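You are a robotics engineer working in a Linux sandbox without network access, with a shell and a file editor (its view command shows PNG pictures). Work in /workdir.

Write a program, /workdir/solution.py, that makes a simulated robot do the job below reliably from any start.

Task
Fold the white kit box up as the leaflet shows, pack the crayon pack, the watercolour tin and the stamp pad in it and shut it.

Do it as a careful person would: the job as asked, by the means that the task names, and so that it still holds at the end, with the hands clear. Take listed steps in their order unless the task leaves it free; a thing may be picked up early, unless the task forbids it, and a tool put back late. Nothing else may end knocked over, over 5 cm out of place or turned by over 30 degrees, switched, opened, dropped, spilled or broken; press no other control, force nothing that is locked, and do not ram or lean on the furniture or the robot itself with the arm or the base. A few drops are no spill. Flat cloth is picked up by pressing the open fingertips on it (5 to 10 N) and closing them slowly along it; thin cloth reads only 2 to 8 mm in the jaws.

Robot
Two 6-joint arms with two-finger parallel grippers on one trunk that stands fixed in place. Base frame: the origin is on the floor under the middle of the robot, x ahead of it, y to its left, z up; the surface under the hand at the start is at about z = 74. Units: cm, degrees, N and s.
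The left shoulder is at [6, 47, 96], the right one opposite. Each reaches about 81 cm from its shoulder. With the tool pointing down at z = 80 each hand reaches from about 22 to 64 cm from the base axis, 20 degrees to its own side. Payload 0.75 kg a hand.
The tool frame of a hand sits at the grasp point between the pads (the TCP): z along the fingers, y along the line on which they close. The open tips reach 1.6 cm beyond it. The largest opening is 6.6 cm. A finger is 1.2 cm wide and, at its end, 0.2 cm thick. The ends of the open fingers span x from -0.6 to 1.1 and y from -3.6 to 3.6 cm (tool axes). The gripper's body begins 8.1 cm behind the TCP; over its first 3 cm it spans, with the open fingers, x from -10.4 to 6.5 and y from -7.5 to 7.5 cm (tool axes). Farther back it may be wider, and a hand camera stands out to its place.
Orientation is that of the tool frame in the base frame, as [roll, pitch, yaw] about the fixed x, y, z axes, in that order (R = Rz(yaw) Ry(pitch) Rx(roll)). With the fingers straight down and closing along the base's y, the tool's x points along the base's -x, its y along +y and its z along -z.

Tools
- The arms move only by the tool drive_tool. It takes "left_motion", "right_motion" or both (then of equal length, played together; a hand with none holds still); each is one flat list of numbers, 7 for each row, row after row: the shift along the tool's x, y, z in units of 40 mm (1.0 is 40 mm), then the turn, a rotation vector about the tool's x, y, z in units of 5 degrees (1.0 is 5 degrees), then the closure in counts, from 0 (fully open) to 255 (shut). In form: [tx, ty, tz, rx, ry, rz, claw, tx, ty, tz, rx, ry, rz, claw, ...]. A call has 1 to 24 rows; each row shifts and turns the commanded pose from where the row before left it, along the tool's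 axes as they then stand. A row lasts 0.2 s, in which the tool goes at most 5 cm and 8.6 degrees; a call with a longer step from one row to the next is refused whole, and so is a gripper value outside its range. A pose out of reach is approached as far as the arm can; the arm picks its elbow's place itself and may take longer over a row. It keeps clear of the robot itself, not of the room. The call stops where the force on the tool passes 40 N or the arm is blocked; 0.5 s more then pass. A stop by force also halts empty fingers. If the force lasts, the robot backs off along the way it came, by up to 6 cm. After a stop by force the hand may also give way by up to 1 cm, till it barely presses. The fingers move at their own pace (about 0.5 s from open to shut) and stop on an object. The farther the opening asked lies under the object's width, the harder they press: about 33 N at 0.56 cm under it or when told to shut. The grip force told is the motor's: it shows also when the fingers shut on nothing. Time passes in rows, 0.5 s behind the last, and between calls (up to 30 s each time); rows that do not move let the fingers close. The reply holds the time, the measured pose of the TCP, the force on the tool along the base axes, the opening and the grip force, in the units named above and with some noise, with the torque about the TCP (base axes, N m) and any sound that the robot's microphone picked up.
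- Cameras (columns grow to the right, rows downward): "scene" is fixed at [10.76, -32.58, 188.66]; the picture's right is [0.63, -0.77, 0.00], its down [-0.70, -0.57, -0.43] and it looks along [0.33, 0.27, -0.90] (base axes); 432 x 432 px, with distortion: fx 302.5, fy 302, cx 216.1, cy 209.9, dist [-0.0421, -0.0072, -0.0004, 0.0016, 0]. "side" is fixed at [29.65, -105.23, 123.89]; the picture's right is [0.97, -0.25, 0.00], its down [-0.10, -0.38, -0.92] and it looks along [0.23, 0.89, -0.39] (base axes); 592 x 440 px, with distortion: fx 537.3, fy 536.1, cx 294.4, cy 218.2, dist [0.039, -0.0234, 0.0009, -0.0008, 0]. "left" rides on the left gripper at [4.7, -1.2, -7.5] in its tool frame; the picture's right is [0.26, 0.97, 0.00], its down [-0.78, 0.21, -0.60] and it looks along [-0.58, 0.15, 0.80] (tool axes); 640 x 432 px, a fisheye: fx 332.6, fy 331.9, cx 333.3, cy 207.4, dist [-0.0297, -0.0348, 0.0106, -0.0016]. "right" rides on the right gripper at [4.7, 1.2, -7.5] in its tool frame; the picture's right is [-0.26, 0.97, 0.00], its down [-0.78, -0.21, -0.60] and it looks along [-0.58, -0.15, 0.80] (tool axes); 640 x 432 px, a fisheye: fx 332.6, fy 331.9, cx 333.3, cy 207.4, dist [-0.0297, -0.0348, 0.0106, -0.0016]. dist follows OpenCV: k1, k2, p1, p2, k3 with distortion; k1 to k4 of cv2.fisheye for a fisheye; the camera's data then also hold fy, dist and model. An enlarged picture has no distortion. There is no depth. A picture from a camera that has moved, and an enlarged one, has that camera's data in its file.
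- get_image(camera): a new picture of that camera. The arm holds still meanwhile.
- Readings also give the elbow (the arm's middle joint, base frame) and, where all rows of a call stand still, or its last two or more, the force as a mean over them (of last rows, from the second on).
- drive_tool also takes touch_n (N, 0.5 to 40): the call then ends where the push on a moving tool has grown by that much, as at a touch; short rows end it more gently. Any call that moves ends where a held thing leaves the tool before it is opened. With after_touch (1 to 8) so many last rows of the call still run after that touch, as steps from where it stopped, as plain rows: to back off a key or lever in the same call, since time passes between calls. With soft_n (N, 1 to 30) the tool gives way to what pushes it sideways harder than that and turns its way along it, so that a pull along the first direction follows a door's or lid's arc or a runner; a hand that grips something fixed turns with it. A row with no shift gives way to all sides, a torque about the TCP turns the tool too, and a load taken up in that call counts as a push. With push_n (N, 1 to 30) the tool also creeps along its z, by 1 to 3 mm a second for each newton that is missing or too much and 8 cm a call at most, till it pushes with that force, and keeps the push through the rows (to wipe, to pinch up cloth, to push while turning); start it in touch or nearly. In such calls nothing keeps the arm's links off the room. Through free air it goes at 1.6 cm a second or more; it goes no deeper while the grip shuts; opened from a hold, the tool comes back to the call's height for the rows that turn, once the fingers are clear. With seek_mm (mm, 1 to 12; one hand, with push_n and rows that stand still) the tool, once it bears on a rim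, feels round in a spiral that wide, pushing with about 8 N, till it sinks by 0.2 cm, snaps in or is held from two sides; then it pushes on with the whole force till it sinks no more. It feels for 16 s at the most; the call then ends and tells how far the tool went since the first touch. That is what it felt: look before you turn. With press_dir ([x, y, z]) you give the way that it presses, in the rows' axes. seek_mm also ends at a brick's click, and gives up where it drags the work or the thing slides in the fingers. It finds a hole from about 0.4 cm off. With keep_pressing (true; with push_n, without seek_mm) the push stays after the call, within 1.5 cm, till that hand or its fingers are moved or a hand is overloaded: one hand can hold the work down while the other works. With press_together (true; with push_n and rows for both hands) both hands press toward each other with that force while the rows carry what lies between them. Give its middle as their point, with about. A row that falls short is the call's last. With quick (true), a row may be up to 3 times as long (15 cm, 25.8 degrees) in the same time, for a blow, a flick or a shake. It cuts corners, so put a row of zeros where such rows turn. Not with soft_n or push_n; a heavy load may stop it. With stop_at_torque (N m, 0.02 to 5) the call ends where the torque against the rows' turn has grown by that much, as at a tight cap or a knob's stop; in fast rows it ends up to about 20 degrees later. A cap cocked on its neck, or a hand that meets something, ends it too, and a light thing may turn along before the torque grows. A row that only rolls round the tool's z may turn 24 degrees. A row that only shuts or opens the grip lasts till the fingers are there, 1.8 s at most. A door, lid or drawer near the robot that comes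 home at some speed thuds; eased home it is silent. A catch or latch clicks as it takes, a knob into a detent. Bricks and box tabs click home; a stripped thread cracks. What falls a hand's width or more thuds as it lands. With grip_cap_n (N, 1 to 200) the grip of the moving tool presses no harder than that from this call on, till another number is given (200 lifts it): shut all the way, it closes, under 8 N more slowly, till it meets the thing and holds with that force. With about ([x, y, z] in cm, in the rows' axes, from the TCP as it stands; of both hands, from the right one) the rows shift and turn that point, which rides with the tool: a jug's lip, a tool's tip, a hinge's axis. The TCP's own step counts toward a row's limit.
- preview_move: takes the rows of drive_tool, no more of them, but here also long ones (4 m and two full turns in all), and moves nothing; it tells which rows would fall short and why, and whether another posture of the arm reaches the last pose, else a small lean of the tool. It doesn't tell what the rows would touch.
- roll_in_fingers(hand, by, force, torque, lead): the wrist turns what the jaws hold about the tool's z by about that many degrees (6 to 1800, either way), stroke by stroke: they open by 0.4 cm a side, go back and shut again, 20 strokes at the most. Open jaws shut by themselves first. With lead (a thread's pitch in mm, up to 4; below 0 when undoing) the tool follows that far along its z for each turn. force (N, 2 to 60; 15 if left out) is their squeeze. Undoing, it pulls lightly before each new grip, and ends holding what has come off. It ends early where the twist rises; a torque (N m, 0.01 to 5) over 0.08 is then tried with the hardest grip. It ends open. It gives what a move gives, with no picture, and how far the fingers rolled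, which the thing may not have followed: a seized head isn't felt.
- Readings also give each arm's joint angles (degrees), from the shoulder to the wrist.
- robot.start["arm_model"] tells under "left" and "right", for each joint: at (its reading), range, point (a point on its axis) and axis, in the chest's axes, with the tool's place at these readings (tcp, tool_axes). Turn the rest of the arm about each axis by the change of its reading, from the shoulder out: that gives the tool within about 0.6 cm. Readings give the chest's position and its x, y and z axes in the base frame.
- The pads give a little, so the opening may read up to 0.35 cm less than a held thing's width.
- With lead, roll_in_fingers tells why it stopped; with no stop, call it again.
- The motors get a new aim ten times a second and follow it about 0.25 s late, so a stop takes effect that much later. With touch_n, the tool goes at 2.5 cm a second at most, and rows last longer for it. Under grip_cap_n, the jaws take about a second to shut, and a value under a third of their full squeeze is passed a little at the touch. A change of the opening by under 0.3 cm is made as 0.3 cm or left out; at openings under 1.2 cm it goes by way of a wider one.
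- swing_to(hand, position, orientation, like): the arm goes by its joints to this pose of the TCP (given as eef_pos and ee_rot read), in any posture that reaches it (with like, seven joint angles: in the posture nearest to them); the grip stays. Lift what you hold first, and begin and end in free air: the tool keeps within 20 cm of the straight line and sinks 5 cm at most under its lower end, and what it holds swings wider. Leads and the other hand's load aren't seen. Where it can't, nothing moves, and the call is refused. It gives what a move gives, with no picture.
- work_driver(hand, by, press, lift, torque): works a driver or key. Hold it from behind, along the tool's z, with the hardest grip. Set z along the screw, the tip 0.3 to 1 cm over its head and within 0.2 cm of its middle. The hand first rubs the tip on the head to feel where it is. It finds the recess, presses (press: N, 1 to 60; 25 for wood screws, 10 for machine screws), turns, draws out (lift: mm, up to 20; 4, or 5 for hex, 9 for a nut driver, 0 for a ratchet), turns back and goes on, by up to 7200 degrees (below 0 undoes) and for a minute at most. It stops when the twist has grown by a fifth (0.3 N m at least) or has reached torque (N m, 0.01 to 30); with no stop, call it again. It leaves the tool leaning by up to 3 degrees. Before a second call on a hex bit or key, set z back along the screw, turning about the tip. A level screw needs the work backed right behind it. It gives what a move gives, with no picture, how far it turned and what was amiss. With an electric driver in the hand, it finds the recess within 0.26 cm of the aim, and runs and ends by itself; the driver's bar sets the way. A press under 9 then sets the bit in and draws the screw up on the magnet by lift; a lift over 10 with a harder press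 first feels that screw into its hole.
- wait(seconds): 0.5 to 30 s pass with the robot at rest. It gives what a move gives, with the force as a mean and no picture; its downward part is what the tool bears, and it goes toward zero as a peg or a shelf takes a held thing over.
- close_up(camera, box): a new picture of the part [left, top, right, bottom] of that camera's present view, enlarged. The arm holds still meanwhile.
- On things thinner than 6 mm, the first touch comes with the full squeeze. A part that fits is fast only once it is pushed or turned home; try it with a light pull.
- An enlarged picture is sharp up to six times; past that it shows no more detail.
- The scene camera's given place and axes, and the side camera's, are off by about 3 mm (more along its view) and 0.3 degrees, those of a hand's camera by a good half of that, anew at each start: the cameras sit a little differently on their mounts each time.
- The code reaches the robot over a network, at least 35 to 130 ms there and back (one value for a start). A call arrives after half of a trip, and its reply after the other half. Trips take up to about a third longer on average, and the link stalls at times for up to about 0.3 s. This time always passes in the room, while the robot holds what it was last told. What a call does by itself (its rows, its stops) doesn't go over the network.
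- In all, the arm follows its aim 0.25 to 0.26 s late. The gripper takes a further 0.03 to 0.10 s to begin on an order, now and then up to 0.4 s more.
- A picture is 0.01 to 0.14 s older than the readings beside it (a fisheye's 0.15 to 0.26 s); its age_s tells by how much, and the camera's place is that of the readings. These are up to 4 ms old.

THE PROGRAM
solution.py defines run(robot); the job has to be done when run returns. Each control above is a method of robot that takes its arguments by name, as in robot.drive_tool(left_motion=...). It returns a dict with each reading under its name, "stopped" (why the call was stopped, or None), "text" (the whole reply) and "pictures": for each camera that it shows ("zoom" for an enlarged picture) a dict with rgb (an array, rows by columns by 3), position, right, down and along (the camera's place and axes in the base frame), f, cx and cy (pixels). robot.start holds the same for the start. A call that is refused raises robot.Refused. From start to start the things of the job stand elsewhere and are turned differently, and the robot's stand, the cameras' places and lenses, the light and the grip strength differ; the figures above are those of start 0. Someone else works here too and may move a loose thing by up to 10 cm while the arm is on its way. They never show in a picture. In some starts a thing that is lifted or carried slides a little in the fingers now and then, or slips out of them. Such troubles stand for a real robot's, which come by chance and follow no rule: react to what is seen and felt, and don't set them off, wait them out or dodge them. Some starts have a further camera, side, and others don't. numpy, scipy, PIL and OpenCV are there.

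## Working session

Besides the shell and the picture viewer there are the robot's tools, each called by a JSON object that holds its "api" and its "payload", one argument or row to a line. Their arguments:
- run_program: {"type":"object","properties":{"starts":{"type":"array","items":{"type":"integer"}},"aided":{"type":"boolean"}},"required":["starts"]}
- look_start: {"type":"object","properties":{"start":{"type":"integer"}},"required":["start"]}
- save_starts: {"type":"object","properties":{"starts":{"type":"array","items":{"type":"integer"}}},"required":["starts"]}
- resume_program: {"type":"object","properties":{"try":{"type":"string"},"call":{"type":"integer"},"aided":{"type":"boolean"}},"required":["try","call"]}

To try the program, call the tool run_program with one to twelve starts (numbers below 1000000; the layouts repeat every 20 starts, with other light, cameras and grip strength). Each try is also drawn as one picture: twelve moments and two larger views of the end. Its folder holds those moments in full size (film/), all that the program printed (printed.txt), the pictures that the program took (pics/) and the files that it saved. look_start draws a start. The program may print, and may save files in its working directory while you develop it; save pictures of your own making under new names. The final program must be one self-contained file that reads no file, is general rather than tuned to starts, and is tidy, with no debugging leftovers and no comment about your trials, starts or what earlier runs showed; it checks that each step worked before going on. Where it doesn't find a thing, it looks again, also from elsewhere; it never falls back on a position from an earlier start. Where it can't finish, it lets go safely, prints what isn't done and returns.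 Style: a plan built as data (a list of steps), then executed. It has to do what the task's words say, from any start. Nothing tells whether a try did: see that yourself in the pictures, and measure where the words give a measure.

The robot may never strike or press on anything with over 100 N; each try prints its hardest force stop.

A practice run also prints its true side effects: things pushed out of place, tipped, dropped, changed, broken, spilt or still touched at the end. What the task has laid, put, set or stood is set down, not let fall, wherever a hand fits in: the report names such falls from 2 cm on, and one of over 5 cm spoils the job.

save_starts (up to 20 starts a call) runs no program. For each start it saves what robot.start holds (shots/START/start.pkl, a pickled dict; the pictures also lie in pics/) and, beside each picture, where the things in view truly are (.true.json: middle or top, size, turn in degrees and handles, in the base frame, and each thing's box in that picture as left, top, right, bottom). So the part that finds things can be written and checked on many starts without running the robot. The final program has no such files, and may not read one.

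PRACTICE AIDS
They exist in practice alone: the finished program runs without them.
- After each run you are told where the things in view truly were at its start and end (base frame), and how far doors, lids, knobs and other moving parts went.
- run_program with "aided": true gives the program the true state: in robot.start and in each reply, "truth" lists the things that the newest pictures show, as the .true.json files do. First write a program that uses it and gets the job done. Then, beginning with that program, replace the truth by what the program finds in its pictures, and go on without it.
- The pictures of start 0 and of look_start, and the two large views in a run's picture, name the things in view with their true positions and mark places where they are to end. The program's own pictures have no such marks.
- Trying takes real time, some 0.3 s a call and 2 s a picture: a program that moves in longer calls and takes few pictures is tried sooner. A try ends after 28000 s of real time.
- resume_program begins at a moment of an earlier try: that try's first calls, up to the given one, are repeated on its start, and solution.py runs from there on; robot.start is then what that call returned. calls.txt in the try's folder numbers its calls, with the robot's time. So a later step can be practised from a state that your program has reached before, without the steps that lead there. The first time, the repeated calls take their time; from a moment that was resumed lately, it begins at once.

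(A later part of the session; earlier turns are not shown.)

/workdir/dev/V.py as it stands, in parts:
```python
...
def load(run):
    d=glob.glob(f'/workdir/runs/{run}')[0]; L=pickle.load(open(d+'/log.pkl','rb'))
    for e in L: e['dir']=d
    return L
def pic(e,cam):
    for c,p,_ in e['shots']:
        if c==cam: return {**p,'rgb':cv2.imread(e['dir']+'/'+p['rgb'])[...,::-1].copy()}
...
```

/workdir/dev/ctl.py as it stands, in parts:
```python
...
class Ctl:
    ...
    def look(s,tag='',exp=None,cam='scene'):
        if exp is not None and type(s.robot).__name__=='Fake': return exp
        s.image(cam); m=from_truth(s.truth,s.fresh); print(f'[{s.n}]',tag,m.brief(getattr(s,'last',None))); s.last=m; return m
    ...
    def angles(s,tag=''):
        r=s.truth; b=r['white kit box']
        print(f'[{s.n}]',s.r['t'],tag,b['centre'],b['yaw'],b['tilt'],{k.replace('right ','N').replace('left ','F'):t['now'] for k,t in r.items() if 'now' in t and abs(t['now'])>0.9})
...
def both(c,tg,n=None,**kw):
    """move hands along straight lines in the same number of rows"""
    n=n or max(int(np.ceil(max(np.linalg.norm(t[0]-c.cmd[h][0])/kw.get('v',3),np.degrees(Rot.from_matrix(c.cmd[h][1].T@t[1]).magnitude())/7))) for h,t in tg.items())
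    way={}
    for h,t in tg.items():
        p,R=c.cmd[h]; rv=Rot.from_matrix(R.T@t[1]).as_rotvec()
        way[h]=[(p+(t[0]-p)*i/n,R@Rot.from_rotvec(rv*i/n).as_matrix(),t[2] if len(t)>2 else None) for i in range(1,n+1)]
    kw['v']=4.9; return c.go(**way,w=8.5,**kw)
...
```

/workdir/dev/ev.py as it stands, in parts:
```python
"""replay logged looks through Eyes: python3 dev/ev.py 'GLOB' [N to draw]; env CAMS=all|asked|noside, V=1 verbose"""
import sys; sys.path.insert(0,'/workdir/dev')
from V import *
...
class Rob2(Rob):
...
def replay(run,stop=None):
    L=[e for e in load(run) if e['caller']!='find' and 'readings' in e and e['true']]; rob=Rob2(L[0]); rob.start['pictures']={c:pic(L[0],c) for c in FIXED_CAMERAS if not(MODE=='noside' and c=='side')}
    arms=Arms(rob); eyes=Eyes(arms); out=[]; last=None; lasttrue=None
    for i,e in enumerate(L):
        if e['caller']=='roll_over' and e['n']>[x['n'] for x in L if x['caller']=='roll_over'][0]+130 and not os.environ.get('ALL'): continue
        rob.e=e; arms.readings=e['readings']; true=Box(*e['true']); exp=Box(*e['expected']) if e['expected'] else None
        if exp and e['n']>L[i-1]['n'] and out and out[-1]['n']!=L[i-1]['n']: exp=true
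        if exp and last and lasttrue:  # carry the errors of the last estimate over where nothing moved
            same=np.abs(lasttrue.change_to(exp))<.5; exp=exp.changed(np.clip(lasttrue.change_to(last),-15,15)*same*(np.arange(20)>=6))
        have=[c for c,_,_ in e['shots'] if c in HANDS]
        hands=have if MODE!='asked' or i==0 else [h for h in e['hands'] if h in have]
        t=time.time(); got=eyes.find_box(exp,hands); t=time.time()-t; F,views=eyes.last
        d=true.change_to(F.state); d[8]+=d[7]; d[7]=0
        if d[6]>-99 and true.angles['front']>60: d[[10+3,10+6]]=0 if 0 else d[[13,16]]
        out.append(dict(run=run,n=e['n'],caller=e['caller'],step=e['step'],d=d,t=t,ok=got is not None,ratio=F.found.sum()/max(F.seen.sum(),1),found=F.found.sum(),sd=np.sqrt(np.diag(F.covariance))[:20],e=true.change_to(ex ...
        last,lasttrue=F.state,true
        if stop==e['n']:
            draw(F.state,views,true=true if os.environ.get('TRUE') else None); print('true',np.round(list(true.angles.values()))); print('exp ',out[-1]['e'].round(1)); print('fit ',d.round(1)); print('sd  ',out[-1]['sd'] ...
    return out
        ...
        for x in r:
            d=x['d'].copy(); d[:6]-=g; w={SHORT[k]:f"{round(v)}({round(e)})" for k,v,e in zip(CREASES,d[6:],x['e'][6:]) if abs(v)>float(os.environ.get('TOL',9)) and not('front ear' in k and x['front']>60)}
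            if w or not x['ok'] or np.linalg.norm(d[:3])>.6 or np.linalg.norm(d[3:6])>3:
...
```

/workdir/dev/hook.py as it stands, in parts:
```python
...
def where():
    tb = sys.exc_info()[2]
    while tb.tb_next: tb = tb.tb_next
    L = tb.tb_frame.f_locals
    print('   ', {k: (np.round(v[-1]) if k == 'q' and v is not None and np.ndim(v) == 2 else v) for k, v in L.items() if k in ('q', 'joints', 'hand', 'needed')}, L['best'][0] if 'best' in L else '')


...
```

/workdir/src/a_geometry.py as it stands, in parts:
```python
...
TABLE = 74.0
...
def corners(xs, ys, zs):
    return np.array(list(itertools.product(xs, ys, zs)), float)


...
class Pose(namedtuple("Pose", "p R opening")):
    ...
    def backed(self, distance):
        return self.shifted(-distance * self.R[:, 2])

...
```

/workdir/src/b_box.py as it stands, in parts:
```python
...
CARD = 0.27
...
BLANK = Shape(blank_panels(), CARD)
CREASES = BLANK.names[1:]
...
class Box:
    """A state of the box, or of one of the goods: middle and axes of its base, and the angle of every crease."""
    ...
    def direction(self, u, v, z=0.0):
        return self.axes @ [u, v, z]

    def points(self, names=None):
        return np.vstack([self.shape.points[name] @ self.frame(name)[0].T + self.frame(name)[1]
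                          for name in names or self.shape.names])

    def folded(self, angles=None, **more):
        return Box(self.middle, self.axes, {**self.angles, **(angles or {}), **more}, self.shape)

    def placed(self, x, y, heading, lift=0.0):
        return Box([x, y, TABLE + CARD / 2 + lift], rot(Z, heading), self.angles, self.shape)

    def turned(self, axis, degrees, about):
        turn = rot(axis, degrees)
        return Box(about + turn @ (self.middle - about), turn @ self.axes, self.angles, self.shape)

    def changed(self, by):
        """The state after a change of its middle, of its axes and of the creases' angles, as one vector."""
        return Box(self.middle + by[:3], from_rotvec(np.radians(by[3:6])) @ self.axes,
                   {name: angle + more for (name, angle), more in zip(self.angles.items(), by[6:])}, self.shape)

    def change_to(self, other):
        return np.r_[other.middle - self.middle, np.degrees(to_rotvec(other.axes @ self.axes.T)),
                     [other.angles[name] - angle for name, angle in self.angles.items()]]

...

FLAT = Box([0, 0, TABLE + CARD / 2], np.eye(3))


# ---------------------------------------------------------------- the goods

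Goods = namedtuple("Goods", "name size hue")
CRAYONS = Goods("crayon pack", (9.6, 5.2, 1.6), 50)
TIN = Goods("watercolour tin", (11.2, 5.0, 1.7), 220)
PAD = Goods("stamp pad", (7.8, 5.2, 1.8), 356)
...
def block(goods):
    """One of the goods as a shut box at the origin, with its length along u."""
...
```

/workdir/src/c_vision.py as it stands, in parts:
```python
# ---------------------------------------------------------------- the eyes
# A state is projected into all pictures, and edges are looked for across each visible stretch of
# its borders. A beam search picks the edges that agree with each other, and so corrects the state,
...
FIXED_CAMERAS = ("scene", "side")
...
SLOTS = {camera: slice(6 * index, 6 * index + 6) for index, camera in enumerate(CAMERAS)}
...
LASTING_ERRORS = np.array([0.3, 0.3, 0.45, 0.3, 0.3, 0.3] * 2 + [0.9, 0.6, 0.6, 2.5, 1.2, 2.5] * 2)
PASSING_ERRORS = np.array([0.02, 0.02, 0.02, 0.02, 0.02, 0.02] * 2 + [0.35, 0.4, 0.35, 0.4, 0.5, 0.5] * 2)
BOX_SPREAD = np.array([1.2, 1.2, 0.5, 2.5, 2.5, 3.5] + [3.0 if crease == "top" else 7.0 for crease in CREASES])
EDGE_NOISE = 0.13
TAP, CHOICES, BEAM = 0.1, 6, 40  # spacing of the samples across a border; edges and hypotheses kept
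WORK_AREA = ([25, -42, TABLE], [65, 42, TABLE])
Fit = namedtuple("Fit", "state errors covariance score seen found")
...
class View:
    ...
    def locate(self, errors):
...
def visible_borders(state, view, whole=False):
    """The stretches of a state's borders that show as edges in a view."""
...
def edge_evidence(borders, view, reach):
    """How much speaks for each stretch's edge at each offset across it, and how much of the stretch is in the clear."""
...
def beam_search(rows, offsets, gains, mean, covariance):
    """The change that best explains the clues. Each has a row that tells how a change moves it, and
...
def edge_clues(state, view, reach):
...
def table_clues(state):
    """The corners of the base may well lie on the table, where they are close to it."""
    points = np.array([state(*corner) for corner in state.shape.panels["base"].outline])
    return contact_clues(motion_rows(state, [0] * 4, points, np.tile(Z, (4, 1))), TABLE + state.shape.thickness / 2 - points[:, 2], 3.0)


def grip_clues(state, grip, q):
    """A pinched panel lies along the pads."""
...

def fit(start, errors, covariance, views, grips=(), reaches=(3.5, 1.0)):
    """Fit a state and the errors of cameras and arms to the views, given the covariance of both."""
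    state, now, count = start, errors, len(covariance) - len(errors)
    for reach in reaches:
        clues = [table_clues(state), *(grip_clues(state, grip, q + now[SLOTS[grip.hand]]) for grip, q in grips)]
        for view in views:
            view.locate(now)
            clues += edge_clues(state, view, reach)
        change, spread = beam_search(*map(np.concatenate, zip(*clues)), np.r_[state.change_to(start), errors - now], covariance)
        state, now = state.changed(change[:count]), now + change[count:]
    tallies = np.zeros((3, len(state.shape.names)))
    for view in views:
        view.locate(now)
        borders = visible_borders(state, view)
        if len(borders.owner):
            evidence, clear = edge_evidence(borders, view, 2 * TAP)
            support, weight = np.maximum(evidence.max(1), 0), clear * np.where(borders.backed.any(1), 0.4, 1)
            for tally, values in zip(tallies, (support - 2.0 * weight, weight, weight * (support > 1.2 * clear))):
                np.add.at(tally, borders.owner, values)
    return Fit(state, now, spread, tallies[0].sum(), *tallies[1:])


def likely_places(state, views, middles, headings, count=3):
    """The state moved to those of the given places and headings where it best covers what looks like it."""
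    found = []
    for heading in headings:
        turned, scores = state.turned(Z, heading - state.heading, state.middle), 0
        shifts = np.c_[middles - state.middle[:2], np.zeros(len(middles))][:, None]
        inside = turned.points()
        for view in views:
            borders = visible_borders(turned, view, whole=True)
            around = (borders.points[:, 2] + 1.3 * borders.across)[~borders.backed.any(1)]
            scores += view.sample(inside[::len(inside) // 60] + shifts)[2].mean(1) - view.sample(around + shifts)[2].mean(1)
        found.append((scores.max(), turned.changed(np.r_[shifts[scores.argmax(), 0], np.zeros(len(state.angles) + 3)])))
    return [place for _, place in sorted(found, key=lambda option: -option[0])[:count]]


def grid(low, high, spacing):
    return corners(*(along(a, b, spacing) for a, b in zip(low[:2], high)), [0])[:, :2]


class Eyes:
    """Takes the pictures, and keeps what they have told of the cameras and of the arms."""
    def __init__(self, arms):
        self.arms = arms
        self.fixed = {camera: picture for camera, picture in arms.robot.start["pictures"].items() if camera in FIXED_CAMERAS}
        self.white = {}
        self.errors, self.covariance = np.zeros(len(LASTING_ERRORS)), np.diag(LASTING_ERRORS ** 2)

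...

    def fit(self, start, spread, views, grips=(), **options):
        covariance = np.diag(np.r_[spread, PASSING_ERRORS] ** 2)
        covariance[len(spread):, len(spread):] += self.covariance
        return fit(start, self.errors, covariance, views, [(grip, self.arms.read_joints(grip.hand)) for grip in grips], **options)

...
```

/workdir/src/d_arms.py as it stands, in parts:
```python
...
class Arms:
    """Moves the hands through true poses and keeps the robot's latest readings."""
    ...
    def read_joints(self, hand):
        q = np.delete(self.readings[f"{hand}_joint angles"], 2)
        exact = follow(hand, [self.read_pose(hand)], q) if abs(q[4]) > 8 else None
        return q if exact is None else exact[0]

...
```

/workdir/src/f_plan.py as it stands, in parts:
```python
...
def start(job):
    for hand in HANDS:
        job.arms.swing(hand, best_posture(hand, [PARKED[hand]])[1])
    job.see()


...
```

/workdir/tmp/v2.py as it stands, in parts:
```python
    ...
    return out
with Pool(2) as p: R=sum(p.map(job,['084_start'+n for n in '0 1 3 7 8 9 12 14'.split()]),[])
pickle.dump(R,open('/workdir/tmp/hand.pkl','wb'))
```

View /workdir/tmp/a.png

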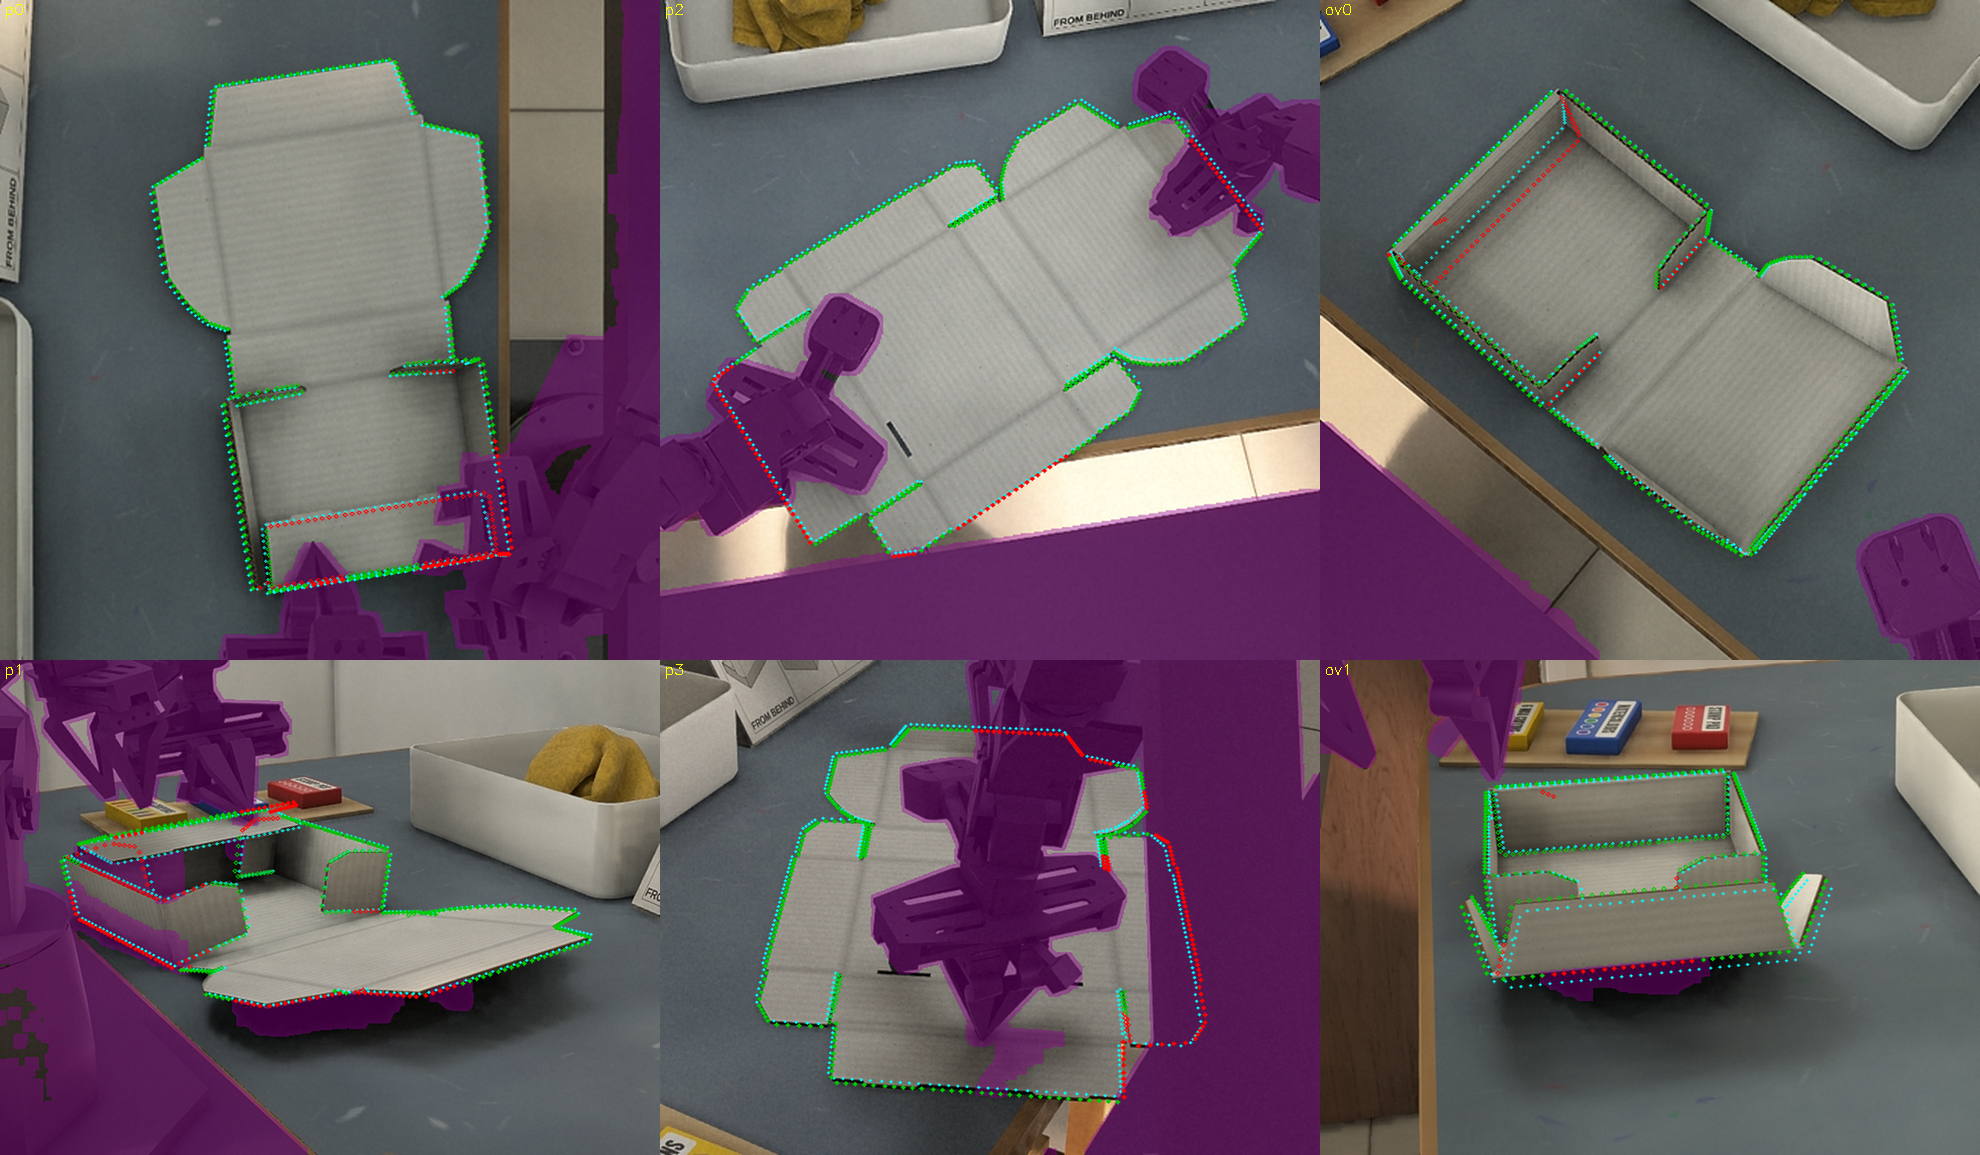

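```bash
cd /workdir; python3 - <<'E'
s=open('/workdir/src/c_vision.py').read()
a=s.index('def fit(start'); b=s.index('def likely_places')
s=s[:a]+'''def fit(start, errors, covariance, views, contacts):
    """Fit a state and the errors of cameras and arms to the views, given the covariance of both."""
    state, now, count = start, errors, len(covariance) - len(errors)
    for reach in (3.5, 1.0):
        clues = contacts(state, now)
        for view in views:
            view.locate(now)
            clues += edge_clues(state, view, reach)
        if not clues:
            return Fit(start, errors, covariance, -np.inf, *np.zeros((2, len(start.shape.names))))
        change, spread = beam_search(*map(np.concatenate, zip(*clues)), np.r_[state.change_to(start), errors - now], covariance)
        state, now = state.changed(change[:count]), now + change[count:]
    tallies = np.zeros((3, len(state.shape.names)))
    for view in views:
        view.locate(now)
        borders = visible_borders(state, view)
        if len(borders.owner):
            evidence, clear = edge_evidence(borders, view, 2 * TAP)
            support, weight = np.maximum(evidence.max(1), 0), clear * np.where(borders.backed.any(1), 0.4, 1)
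            for tally, values in zip(tallies, (support - 2.0 * weight, weight, weight * (support > 1.2 * clear))):
                np.add.at(tally, borders.owner, values)
    return Fit(state, now, spread, tallies[0].sum(), *tallies[1:])


def wanting(result, share, panels=slice(None)):
    """Whether less than this share of the borders in plain view has been found in the pictures."""
    return result.found[panels].sum() < share * result.seen[panels].sum() - 0.5


'''+s[b:]
a=s.index('    def fit(self, start')
s=s[:a]+'''    def views(self, points, hands, hue=None):
        """With one fixed camera alone, both hands' cameras have to give the depth."""
        return [self.view(camera, points, hue) for camera in (*self.fixed, *(hands if len(self.fixed) > 1 else HANDS))]

    def fit(self, start, spread, views, contacts=lambda state, errors: []):
        covariance = np.diag(np.r_[spread, PASSING_ERRORS] ** 2)
        covariance[len(spread):, len(spread):] += self.covariance
        return fit(start, self.errors, covariance, views, contacts)

    def learn(self, result):
        """Keep the lasting part of the fitted errors, and tell the arms all of theirs."""
        count = len(self.errors)
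        prior = self.covariance + np.diag(PASSING_ERRORS ** 2)
        gain = self.covariance @ np.linalg.inv(prior)
        self.errors = self.errors + gain @ (result.errors - self.errors)
        self.covariance = self.covariance - gain @ (prior - result.covariance[-count:, -count:]) @ gain.T
        self.covariance += np.diag(LASTING_ERRORS / 40) ** 2
        for hand in HANDS:
            self.arms.arm[hand].error = result.errors[SLOTS[hand]]

    def fit_box(self, expected, spread, views, grips, lost):
        """The best fit; where parts of it find no edges, other places and angles are tried as well."""
        def contacts(state, errors):
            return [table_clues(state), *(grip_clues(state, grip, self.arms.read_joints(grip.hand) + errors[SLOTS[grip.hand]])
                                          for grip in grips)]

        def better(starts):
            return max([best, *(self.fit(start, spread, views, contacts) for start in starts)], key=lambda result:
                       result.score - 2.5 * np.log1p((expected.change_to(result.state) / spread) ** 2).sum())

        best = self.fit(expected, spread, views, contacts)
        if lost or wanting(best, 0.7):
            middles = grid(expected.middle - 13.5, expected.middle + 13.5, 1.5)
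            headings = expected.heading + (np.arange(-180, 180, 6) if lost else np.arange(-42, 43, 6))
            best = better(likely_places(expected, views[:len(self.fixed)], middles, headings))
        if wanting(best, 0.8):
            best = better(tipped_back(best.state, by) for by in (-15, 15, 30))
        for index, crease in enumerate(CREASES):
            if crease != "top" and wanting(best, 0.65, BLANK.carried[:, index]):
                best = better(best.state.folded({crease: angle}) for angle in range(0, 125, 18))
        return best

    def find_box(self, expected, hands=(), grips=(), lost=False):
        """The box's state near the one expected, or anywhere if it is lost; None if nothing fits."""
        moved = np.abs(self.box.change_to(expected))
        spread = np.clip(STILL_SPREAD + 0.3 * moved, 0, MOVED_SPREAD)
        views = self.views(corners(*zip(*WORK_AREA)) if lost else expected.points(), hands)
        best = self.fit_box(expected, spread, views, grips, lost)
        self.last = best, views
        if wanting(best, 0.6) or best.found.sum() < 10:
            return None
        self.learn(best)
        # An angle that the pictures hardly tell keeps its value, so that it cannot creep from look to look.
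        change, doubt = expected.change_to(best.state), np.sqrt(np.diag(best.covariance))[:len(spread)]
        change[6:] *= (np.abs(change) > 2 * doubt ** 2 / spread)[6:]
        self.box = expected.changed(change)
        return self.box

    def find_goods(self, goods, expected=None, hands=()):
        """The state of one of the goods, near the one expected or anywhere on the table; None if nothing fits."""
        views = self.views(expected.points() if expected else corners(*zip(*WORK_AREA)), hands, goods.hue)
        starts = [expected] if expected else likely_places(
            block(goods).placed(0, 0, 0, 0.6), views[:len(self.fixed)], grid(*WORK_AREA, 1.5), np.arange(-180, 0, 15))
        best = max((self.fit(start, GOODS_SPREAD, views) for start in starts), key=lambda result: result.score)
        self.last = best, views
        if wanting(best, 0.65) or best.found.sum() < 4:
            return None
        self.learn(best)
        return best.state
'''
s=s.replace('''BOX_SPREAD = np.array([1.2, 1.2, 0.5, 2.5, 2.5, 3.5] + [3.0 if crease == "top" else 7.0 for crease in CREASES])
''','''STILL_SPREAD = np.array([1.0, 1.0, 0.4, 2.5, 2.5, 3.0] + [6.0 if crease in ("back", "lid") else 4.0 for crease in CREASES])
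MOVED_SPREAD = np.array([1.5, 1.5, 0.8, 4.0, 4.0, 5.0] + [4.0 if crease == "top" else 10.0 for crease in CREASES])
GOODS_SPREAD = np.array([1.2, 1.2, 0.8, 3.0, 3.0, 8.0] + [0.01] * 5)
''')
s=s.replace("        self.white = {}\n","        self.white, self.box = {}, FLAT\n")
open('/workdir/src/c_vision.py','w').write(s)
s=open('/workdir/src/b_box.py').read()
s=s.replace('''FLAT = Box([0, 0, TABLE + CARD / 2], np.eye(3))
''','''FLAT = Box([0, 0, TABLE + CARD / 2], np.eye(3))


def tipped_back(box, degrees):
    """The tray turned up about the back crease, while the back wall and the lid stay where they are."""
    return box.folded(back=box.angles["back"] + degrees).turned(box.direction(1, 0), degrees, box(0, -8.15))
''')
open('/workdir/src/b_box.py','w').write(s)
s=open('/workdir/dev/ev.py').read()
s=s.replace("got=eyes.find_box(exp,hands); t=time.time()-t; F,views=eyes.last","got=eyes.find_box(exp or FLAT.placed(45,0,0),hands,lost=not exp); t=time.time()-t; F,views=eyes.last; F=F._replace(state=got or F.state)")
s=s.replace("and not('front ear' in k and x['front']>60)}","and not('front ear' in k and x['front']>60) and x['fresh'][k]}")
s=s.replace("front=true.angles['front'])","front=true.angles['front'],fresh={k:TR.get(k,'lid flap') in e['fresh'] for k in CREASES})")
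s=s.replace("MODE=os","TR={'near':'right side','far':'left side','near front ear':'right front ear','near back ear':'right back ear','far front ear':'left front ear','far back ear':'left back ear','front':'front wall','top':'wall top','inner':'inner wall','back':'back wall','lid':'lid','near wing':'right lid wing','far wing':'left lid wing'}\nMODE=os")
s=s.replace("        if exp and last and lasttrue:","        if e['caller']=='roll_over' or e['caller']=='carry_out' and e['step']==7: exp=exp.folded({k:true.angles[k]+np.random.default_rng(e['n']).normal(0,5) for k in ('front','top','inner','near','far','near front ear','far front ear')})\n        elif exp and last and lasttrue:")
open('/workdir/dev/ev.py','w').write(s)
E
cat > tmp/g1.py <<'E'
import sys; sys.path.insert(0,'/workdir/dev')
from ev import *
def show(eyes,g,got,t):
    F=eyes.last[0]; s=F.state
    print('  ',g.name[:6],'ok' if got else 'NONE',(s(0,0,g.size[2]/2)-t['centre']).round(1),round((s.heading-t['yaw']+90)%180-90),np.degrees(np.arcsin(s.axes[2,:2])).round(),F.found.sum().round(),F.seen.sum().round(),end='')
for n in '0 1 3 7 8 9 12 14'.split():
    e=load('084_start'+n)[0]; rob=Rob2(e); rob.start['pictures']={c:pic(e,c) for c in FIXED_CAMERAS}; arms=Arms(rob); eyes=Eyes(arms)
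    b=eyes.find_box(FLAT.placed(45,0,0),HANDS,lost=True); print(n,Box(*e['true']).change_to(b)[:6].round(1),end='')
    for g in (TIN,CRAYONS,PAD): t=time.time(); got=eyes.find_goods(g); show(eyes,g,got,e['truth'][g.name])
    print(round(time.time()-t,1))
E
python3 tmp/g1.py; V=1 python3 dev/ev.py '084* 080* 083* 076*'
```

```text
0 [-0.2 -0.   0.   0.1 -0.4  0. ]   waterc NONE [ 0.  -0.1  0.7] 0 [-4.  2.] 19.0 33.0   crayon ok [-0.2 -0.3  0.1] -1 [-1.  0.] 15.0 21.0   stamp  ok [ 0.1 -0.2 -0.1] -3 [4. 3.] 15.0 22.00.4
1 [ 0.2  0.1  0.  -0.1 -0.1 -0.3]   waterc ok [ 0.6  0.1 -0.3] -1 [5. 4.] 17.0 25.0   crayon ok [0.2 0.  0. ] 0 [0. 2.] 17.0 22.0   stamp  ok [ 0.5 -0.  -0.1] -4 [4. 2.] 12.0 18.00.3
3 [-0.3 -0.3  0.   0.1 -0.5 -0. ]   waterc ok [-0.1 -0.  -0.2] -3 [6. 5.] 14.0 21.0   crayon ok [-0.4 -0.4  0.2] 0 [ 0. -0.] 19.0 22.0   stamp  NONE [-0.3 -0.3  0.3] -1 [-2.  0.] 15.0 24.00.3
7 [-0.4 -0.2  0.  -0.1  0.   0.1]   waterc NONE [-0.2 -0.6  0.4] 0 [0. 0.] 14.0 26.0   crayon ok [-0.3 -0.4 -0. ] 0 [ 0. -3.] 18.0 22.0   stamp  NONE [-3.1 -0.5 -0.4] 1 [ 7. -4.] 10.0 28.00.3
8 [-0.2  0.2  0.   0.1 -0.1  0.1]   waterc NONE [ 0.1 -0.   0. ] 3 [-3.  1.] 16.0 28.0   crayon ok [-0.1  0.  -0. ] 1 [-0.  0.] 19.0 19.0   stamp  ok [-0.1  0.1 -0.1] 1 [-2. -0.] 15.0 23.00.3
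9 [-0.   0.1  0.1  0.1  0.1  0.2]   waterc NONE [ 0.  -3.5  1.1] 2 [1. 1.] 10.0 23.0   crayon ok [ 0.1 -0.1  0.4] 0 [-2. -0.] 10.0 16.0   stamp  ok [-0.1  0.1 -0.2] -3 [5. 1.] 17.0 22.00.3
12 [-0.4 -0.   0.  -0.2 -0.   0.1]   waterc ok [-0.2 -0.2  0.3] 0 [2. 2.] 22.0 33.0   crayon ok [-0.6 -0.3 -0. ] 0 [-1. -3.] 22.0 28.0   stamp  ok [-0.5 -0.2  0.1] -1 [2. 1.] 16.0 24.00.3
14 [-0.2  0.6  0.  -0.   0.   0. ]   waterc NONE [-0.3  1.   0.2] -1 [1. 4.] 11.0 21.0   crayon ok [-0.4  0.5  0.1] 1 [-0.  3.] 17.0 22.0   stamp  ok [-0.2  0.8 -0.1] -3 [4. 0.] 12.0 18.00.4
084_start0 103 gauge [-0.2   0.04 -0.03  0.1   0.01 -0.02] t mean/max 0.3 1.5
   374 s7 roll_ov  r0.89 f87 p0.1 a0 inner=50(13)
   450 s7 roll_ov  r1.00 f87 p0.1 a0 inner=-11(-11)
   523 s8 raise_l  r0.94 f73 p0.7 a5 
   529 s8 raise_l  r0.98 f62 p0.6 a4 
   591 s10 fold_li  r0.90 f87 p2.2 a11 lid=-10(-18)
   635 s11 carry_o  r0.88 f69 p0.7 a3 
   757 s12 approac  r0.96 f80 p0.8 a5 
   787 s12 flatten  r0.96 f88 p0.2 a0 inner=-17(1)
   796 s12 carry_o  r0.98 f100 p0.2 a0 inner=-14(1)
  bad 9
084_start1 35 gauge [ 0.24 -0.04 -0.02 -0.03 -0.18 -0.3 ] t mean/max 0.2 1.3
  bad 0
084_start12 73 gauge [-0.26 -0.01 -0.03  0.1   0.07  0.1 ] t mean/max 0.4 3.2
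   387 s7 roll_ov  r0.94 f87 p0.1 a0 inner=-21(-10)
  bad 1
084_start14 88 gauge [-0.15  0.34 -0.02 -0.07  0.04  0.13] t mean/max 0.3 1.8
   78 s0 make_ha  r0.94 f103 p0.3 a1 NFE=13(0)
   119 s1 take  r0.95 f108 p0.2 a1 back=10(4) lid=-13(-6)
   127 s1 raise_s  r0.93 f104 p0.3 a1 back=11(11) lid=-13(-12)
  bad 3
084_start3 73 gauge [-0.38 -0.21 -0.02  0.09 -0.04  0.03] t mean/max 0.2 1.4
  bad 0
084_start7 81 gauge [-0.28 -0.16 -0.03  0.16  0.08  0.04] t mean/max 0.4 4.8
   300 s5 crease_  r0.75 f51 p0.1 a1 inner=11(-7)
   380 s7 roll_ov  r0.97 f79 p0.0 a0 inner=10(5)
   544 s7 carry_o  r0.96 f103 p0.1 a0 inner=9(5)
   573 s8 raise_l  r1.00 f90 p0.1 a1 lid=-10(-25) flap=13(7) NW=13(1)
  bad 4
084_start8 74 gauge [-0.21  0.09 -0.03  0.12  0.03 -0.05] t mean/max 0.5 2.0
   341 s7 roll_ov  r0.81 f63 p0.1 a0 FFE=13(8)
   380 s7 roll_ov  r0.82 f54 p0.1 a0 inner=10(5)
   430 s7 roll_ov  r0.98 f41 p0.2 a1 inner=29(15) near=15(15)
   443 s7 roll_ov  r0.96 f39 p0.2 a0 inner=15(8)
  bad 4
084_start9 80 gauge [ 0.03  0.11 -0.03  0.1   0.11  0.15] t mean/max 0.2 1.3
   406 s7 roll_ov  r0.94 f77 p0.1 a0 inner=43(8)
   430 s7 roll_ov  r0.95 f93 p0.1 a0 inner=26(15)
   505 s7 roll_ov  r0.96 f81 p0.1 a1 inner=13(6)
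  bad 3
080_start4 36 gauge [-0.23 -0.11 -0.01  0.13 -0.09 -0.14] t mean/max 0.2 1.0
   673 s0 raise_b  r0.97 f48 p1.4 a9 inner=14(0)
   678 s0 raise_b  r0.98 f66 p0.1 a0 inner=14(7) NBE=-13(-9)
   683 s0 raise_b  r1.00 f69 p0.1 a1 NBE=-19(-19)
   688 s0 raise_b  r0.97 f56 p0.1 a0 NBE=-9(-9)
   694 s0 raise_b  r0.86 f46 p0.2 a0 back=-30(41) lid=46(46)
   715 s0 shut  r0.97 f47 p0.1 a0 FBE=-9(-5)
   720 s0 shut  r0.98 f47 p0.0 a0 inner=9(-3) FBE=-9(-9)
   725 s0 shut  r0.96 f50 p0.0 a0 FBE=-9(-9)
   732 s0 shut  r0.96 f53 p0.0 a0 FBE=-11(-9)
   737 s0 shut  r0.97 f55 p0.1 a0 FBE=-11(-11)
   742 s0 shut  r0.96 f49 p0.0 a0 FBE=-11(-11)
   747 s0 shut  r0.96 f48 p0.1 a0 FBE=-11(-11)
   752 s0 shut  r0.96 f50 p0.0 a0 FBE=-11(-11)
   756 s0 shut  r0.97 f55 p0.1 a0 FBE=-11(-11)
   767 s0 shut  r0.96 f49 p0.1 a0 inner=9(-3) FBE=-11(-11)
   771 s0 shut  r1.00 f56 p0.0 a0 inner=9(-3)
   775 s0 shut  r0.96 f57 p0.0 a0 inner=9(-3) FBE=-11(-11)
   782 s0 shut  r0.95 f75 p0.4 a3 inner=9(-3) back=-9(15) lid=16(13) flap=-11(2)
  bad 18
083_start4 20 gauge [-0.14 -0.06  0.   -0.06  0.08  0.13] t mean/max 0.1 0.5
   714 s0 pack  r0.88 f77 p0.0 a0 inner=9(0)
   737 s0 pack  r0.90 f75 p0.1 a0 inner=9(9)
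   760 s0 pack  r0.95 f76 p0.1 a0 inner=9(9) FBE=-9(-4)
   773 s0 approac  r0.93 f87 p0.1 a0 inner=9(9)
   783 s0 approac  r0.93 f69 p0.1 a0 inner=9(9)
   789 s0 shut_li  r0.96 f45 p0.0 a0 inner=9(9)
   795 s0 shut_li  r0.93 f53 p0.1 a0 inner=9(9)
   802 s0 shut_li  r0.93 f43 p0.1 a0 inner=9(9) flap=-28(-35)
   807 s0 shut_li  r1.00 f50 p0.1 a0 inner=9(9)
   812 s0 shut_li  r1.00 f49 p0.1 a0 inner=9(9)
   817 s0 shut_li  r1.00 f49 p0.0 a0 inner=9(9) flap=9(9)
   822 s0 shut_li  r0.99 f46 p0.0 a0 inner=9(9) flap=10(10)
   827 s0 shut_li  r0.99 f50 p0.1 a0 inner=9(9) flap=12(12)
   832 s0 shut_li  r0.97 f52 p0.1 a0 inner=9(9) flap=14(14)
   837 s0 shut_li  r0.99 f52 p0.1 a0 inner=9(9) flap=14(14)
   843 s0 shut_li  r0.99 f53 p0.0 a0 inner=9(9) flap=15(15)
   847 s0 shut_li  r0.96 f50 p0.1 a0 inner=9(9) flap=15(15)
   851 s0 shut_li  r0.95 f54 p0.2 a0 inner=9(9) flap=17(17)
   858 s0 extra  r1.00 f73 p0.2 a0 inner=9(9) flap=15(15)
   861 s0 extra  r1.00 f73 p0.2 a0 inner=9(9) flap=15(15)
  bad 20
076_start4 16 gauge [ 0.04 -0.07  0.   -0.    0.11  0.1 ] t mean/max 0.4 2.4
   594 s0 extra  r0.99 f85 p0.2 a0 flap=-74(-110)
   599 s0 extra  r0.94 f59 p0.2 a0 flap=55(55)
   622 s0 extra  r0.98 f68 p0.1 a0 NBE=-71(-75) FW=-13(-13)
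   627 s0 extra  r0.97 f63 p0.1 a0 NBE=-29(-29) FW=-15(-15)
   632 s0 extra  r0.99 f61 p0.0 a0 FW=-12(-12)
   642 s0 extra  r0.99 f62 p0.1 a0 FW=-16(-16)
   649 s0 extra  r0.99 f62 p0.1 a0 NW=-10(-10) FW=-16(-16)
   656 s0 extra  r0.99 f62 p0.1 a0 NW=-26(-26) FW=-31(-31)
   663 s0 extra  r0.99 f64 p0.1 a0 NW=-24(-24) FW=-24(-24)
   667 s0 extra  r0.95 f65 p0.0 a0 NW=21(21) FBE=-85(-85) FW=21(21)
   675 s0 extra  r0.95 f66 p0.1 a0 NBE=41(41) NW=29(21)
  bad 11
['front', 'top', 'inner', 'back', 'lid', 'flap', 'near', 'NFE', 'NBE', 'NW', 'far', 'FFE', 'FBE', 'FW']
p50 [0.  0.  0.  0.1 0.1 0.1 1.  0.  1.9 1.4 1.6 1.2 0.8 1.1 0.7 0.6 0.7 1.1 0.8 0.7]
p90 [0.1 0.1 0.1 0.3 0.4 0.2 2.8 0.  6.9 3.2 3.8 3.2 1.9 4.6 3.  2.5 1.6 4.5 2.8 2. ]
p99 [ 0.2  0.2  0.4  1.6  0.8  0.5  5.   0.  15.5  9.5  6.7 14.6  4.5 12.4 15.   8.7  9.5 12.3 10.7 13.1]
```

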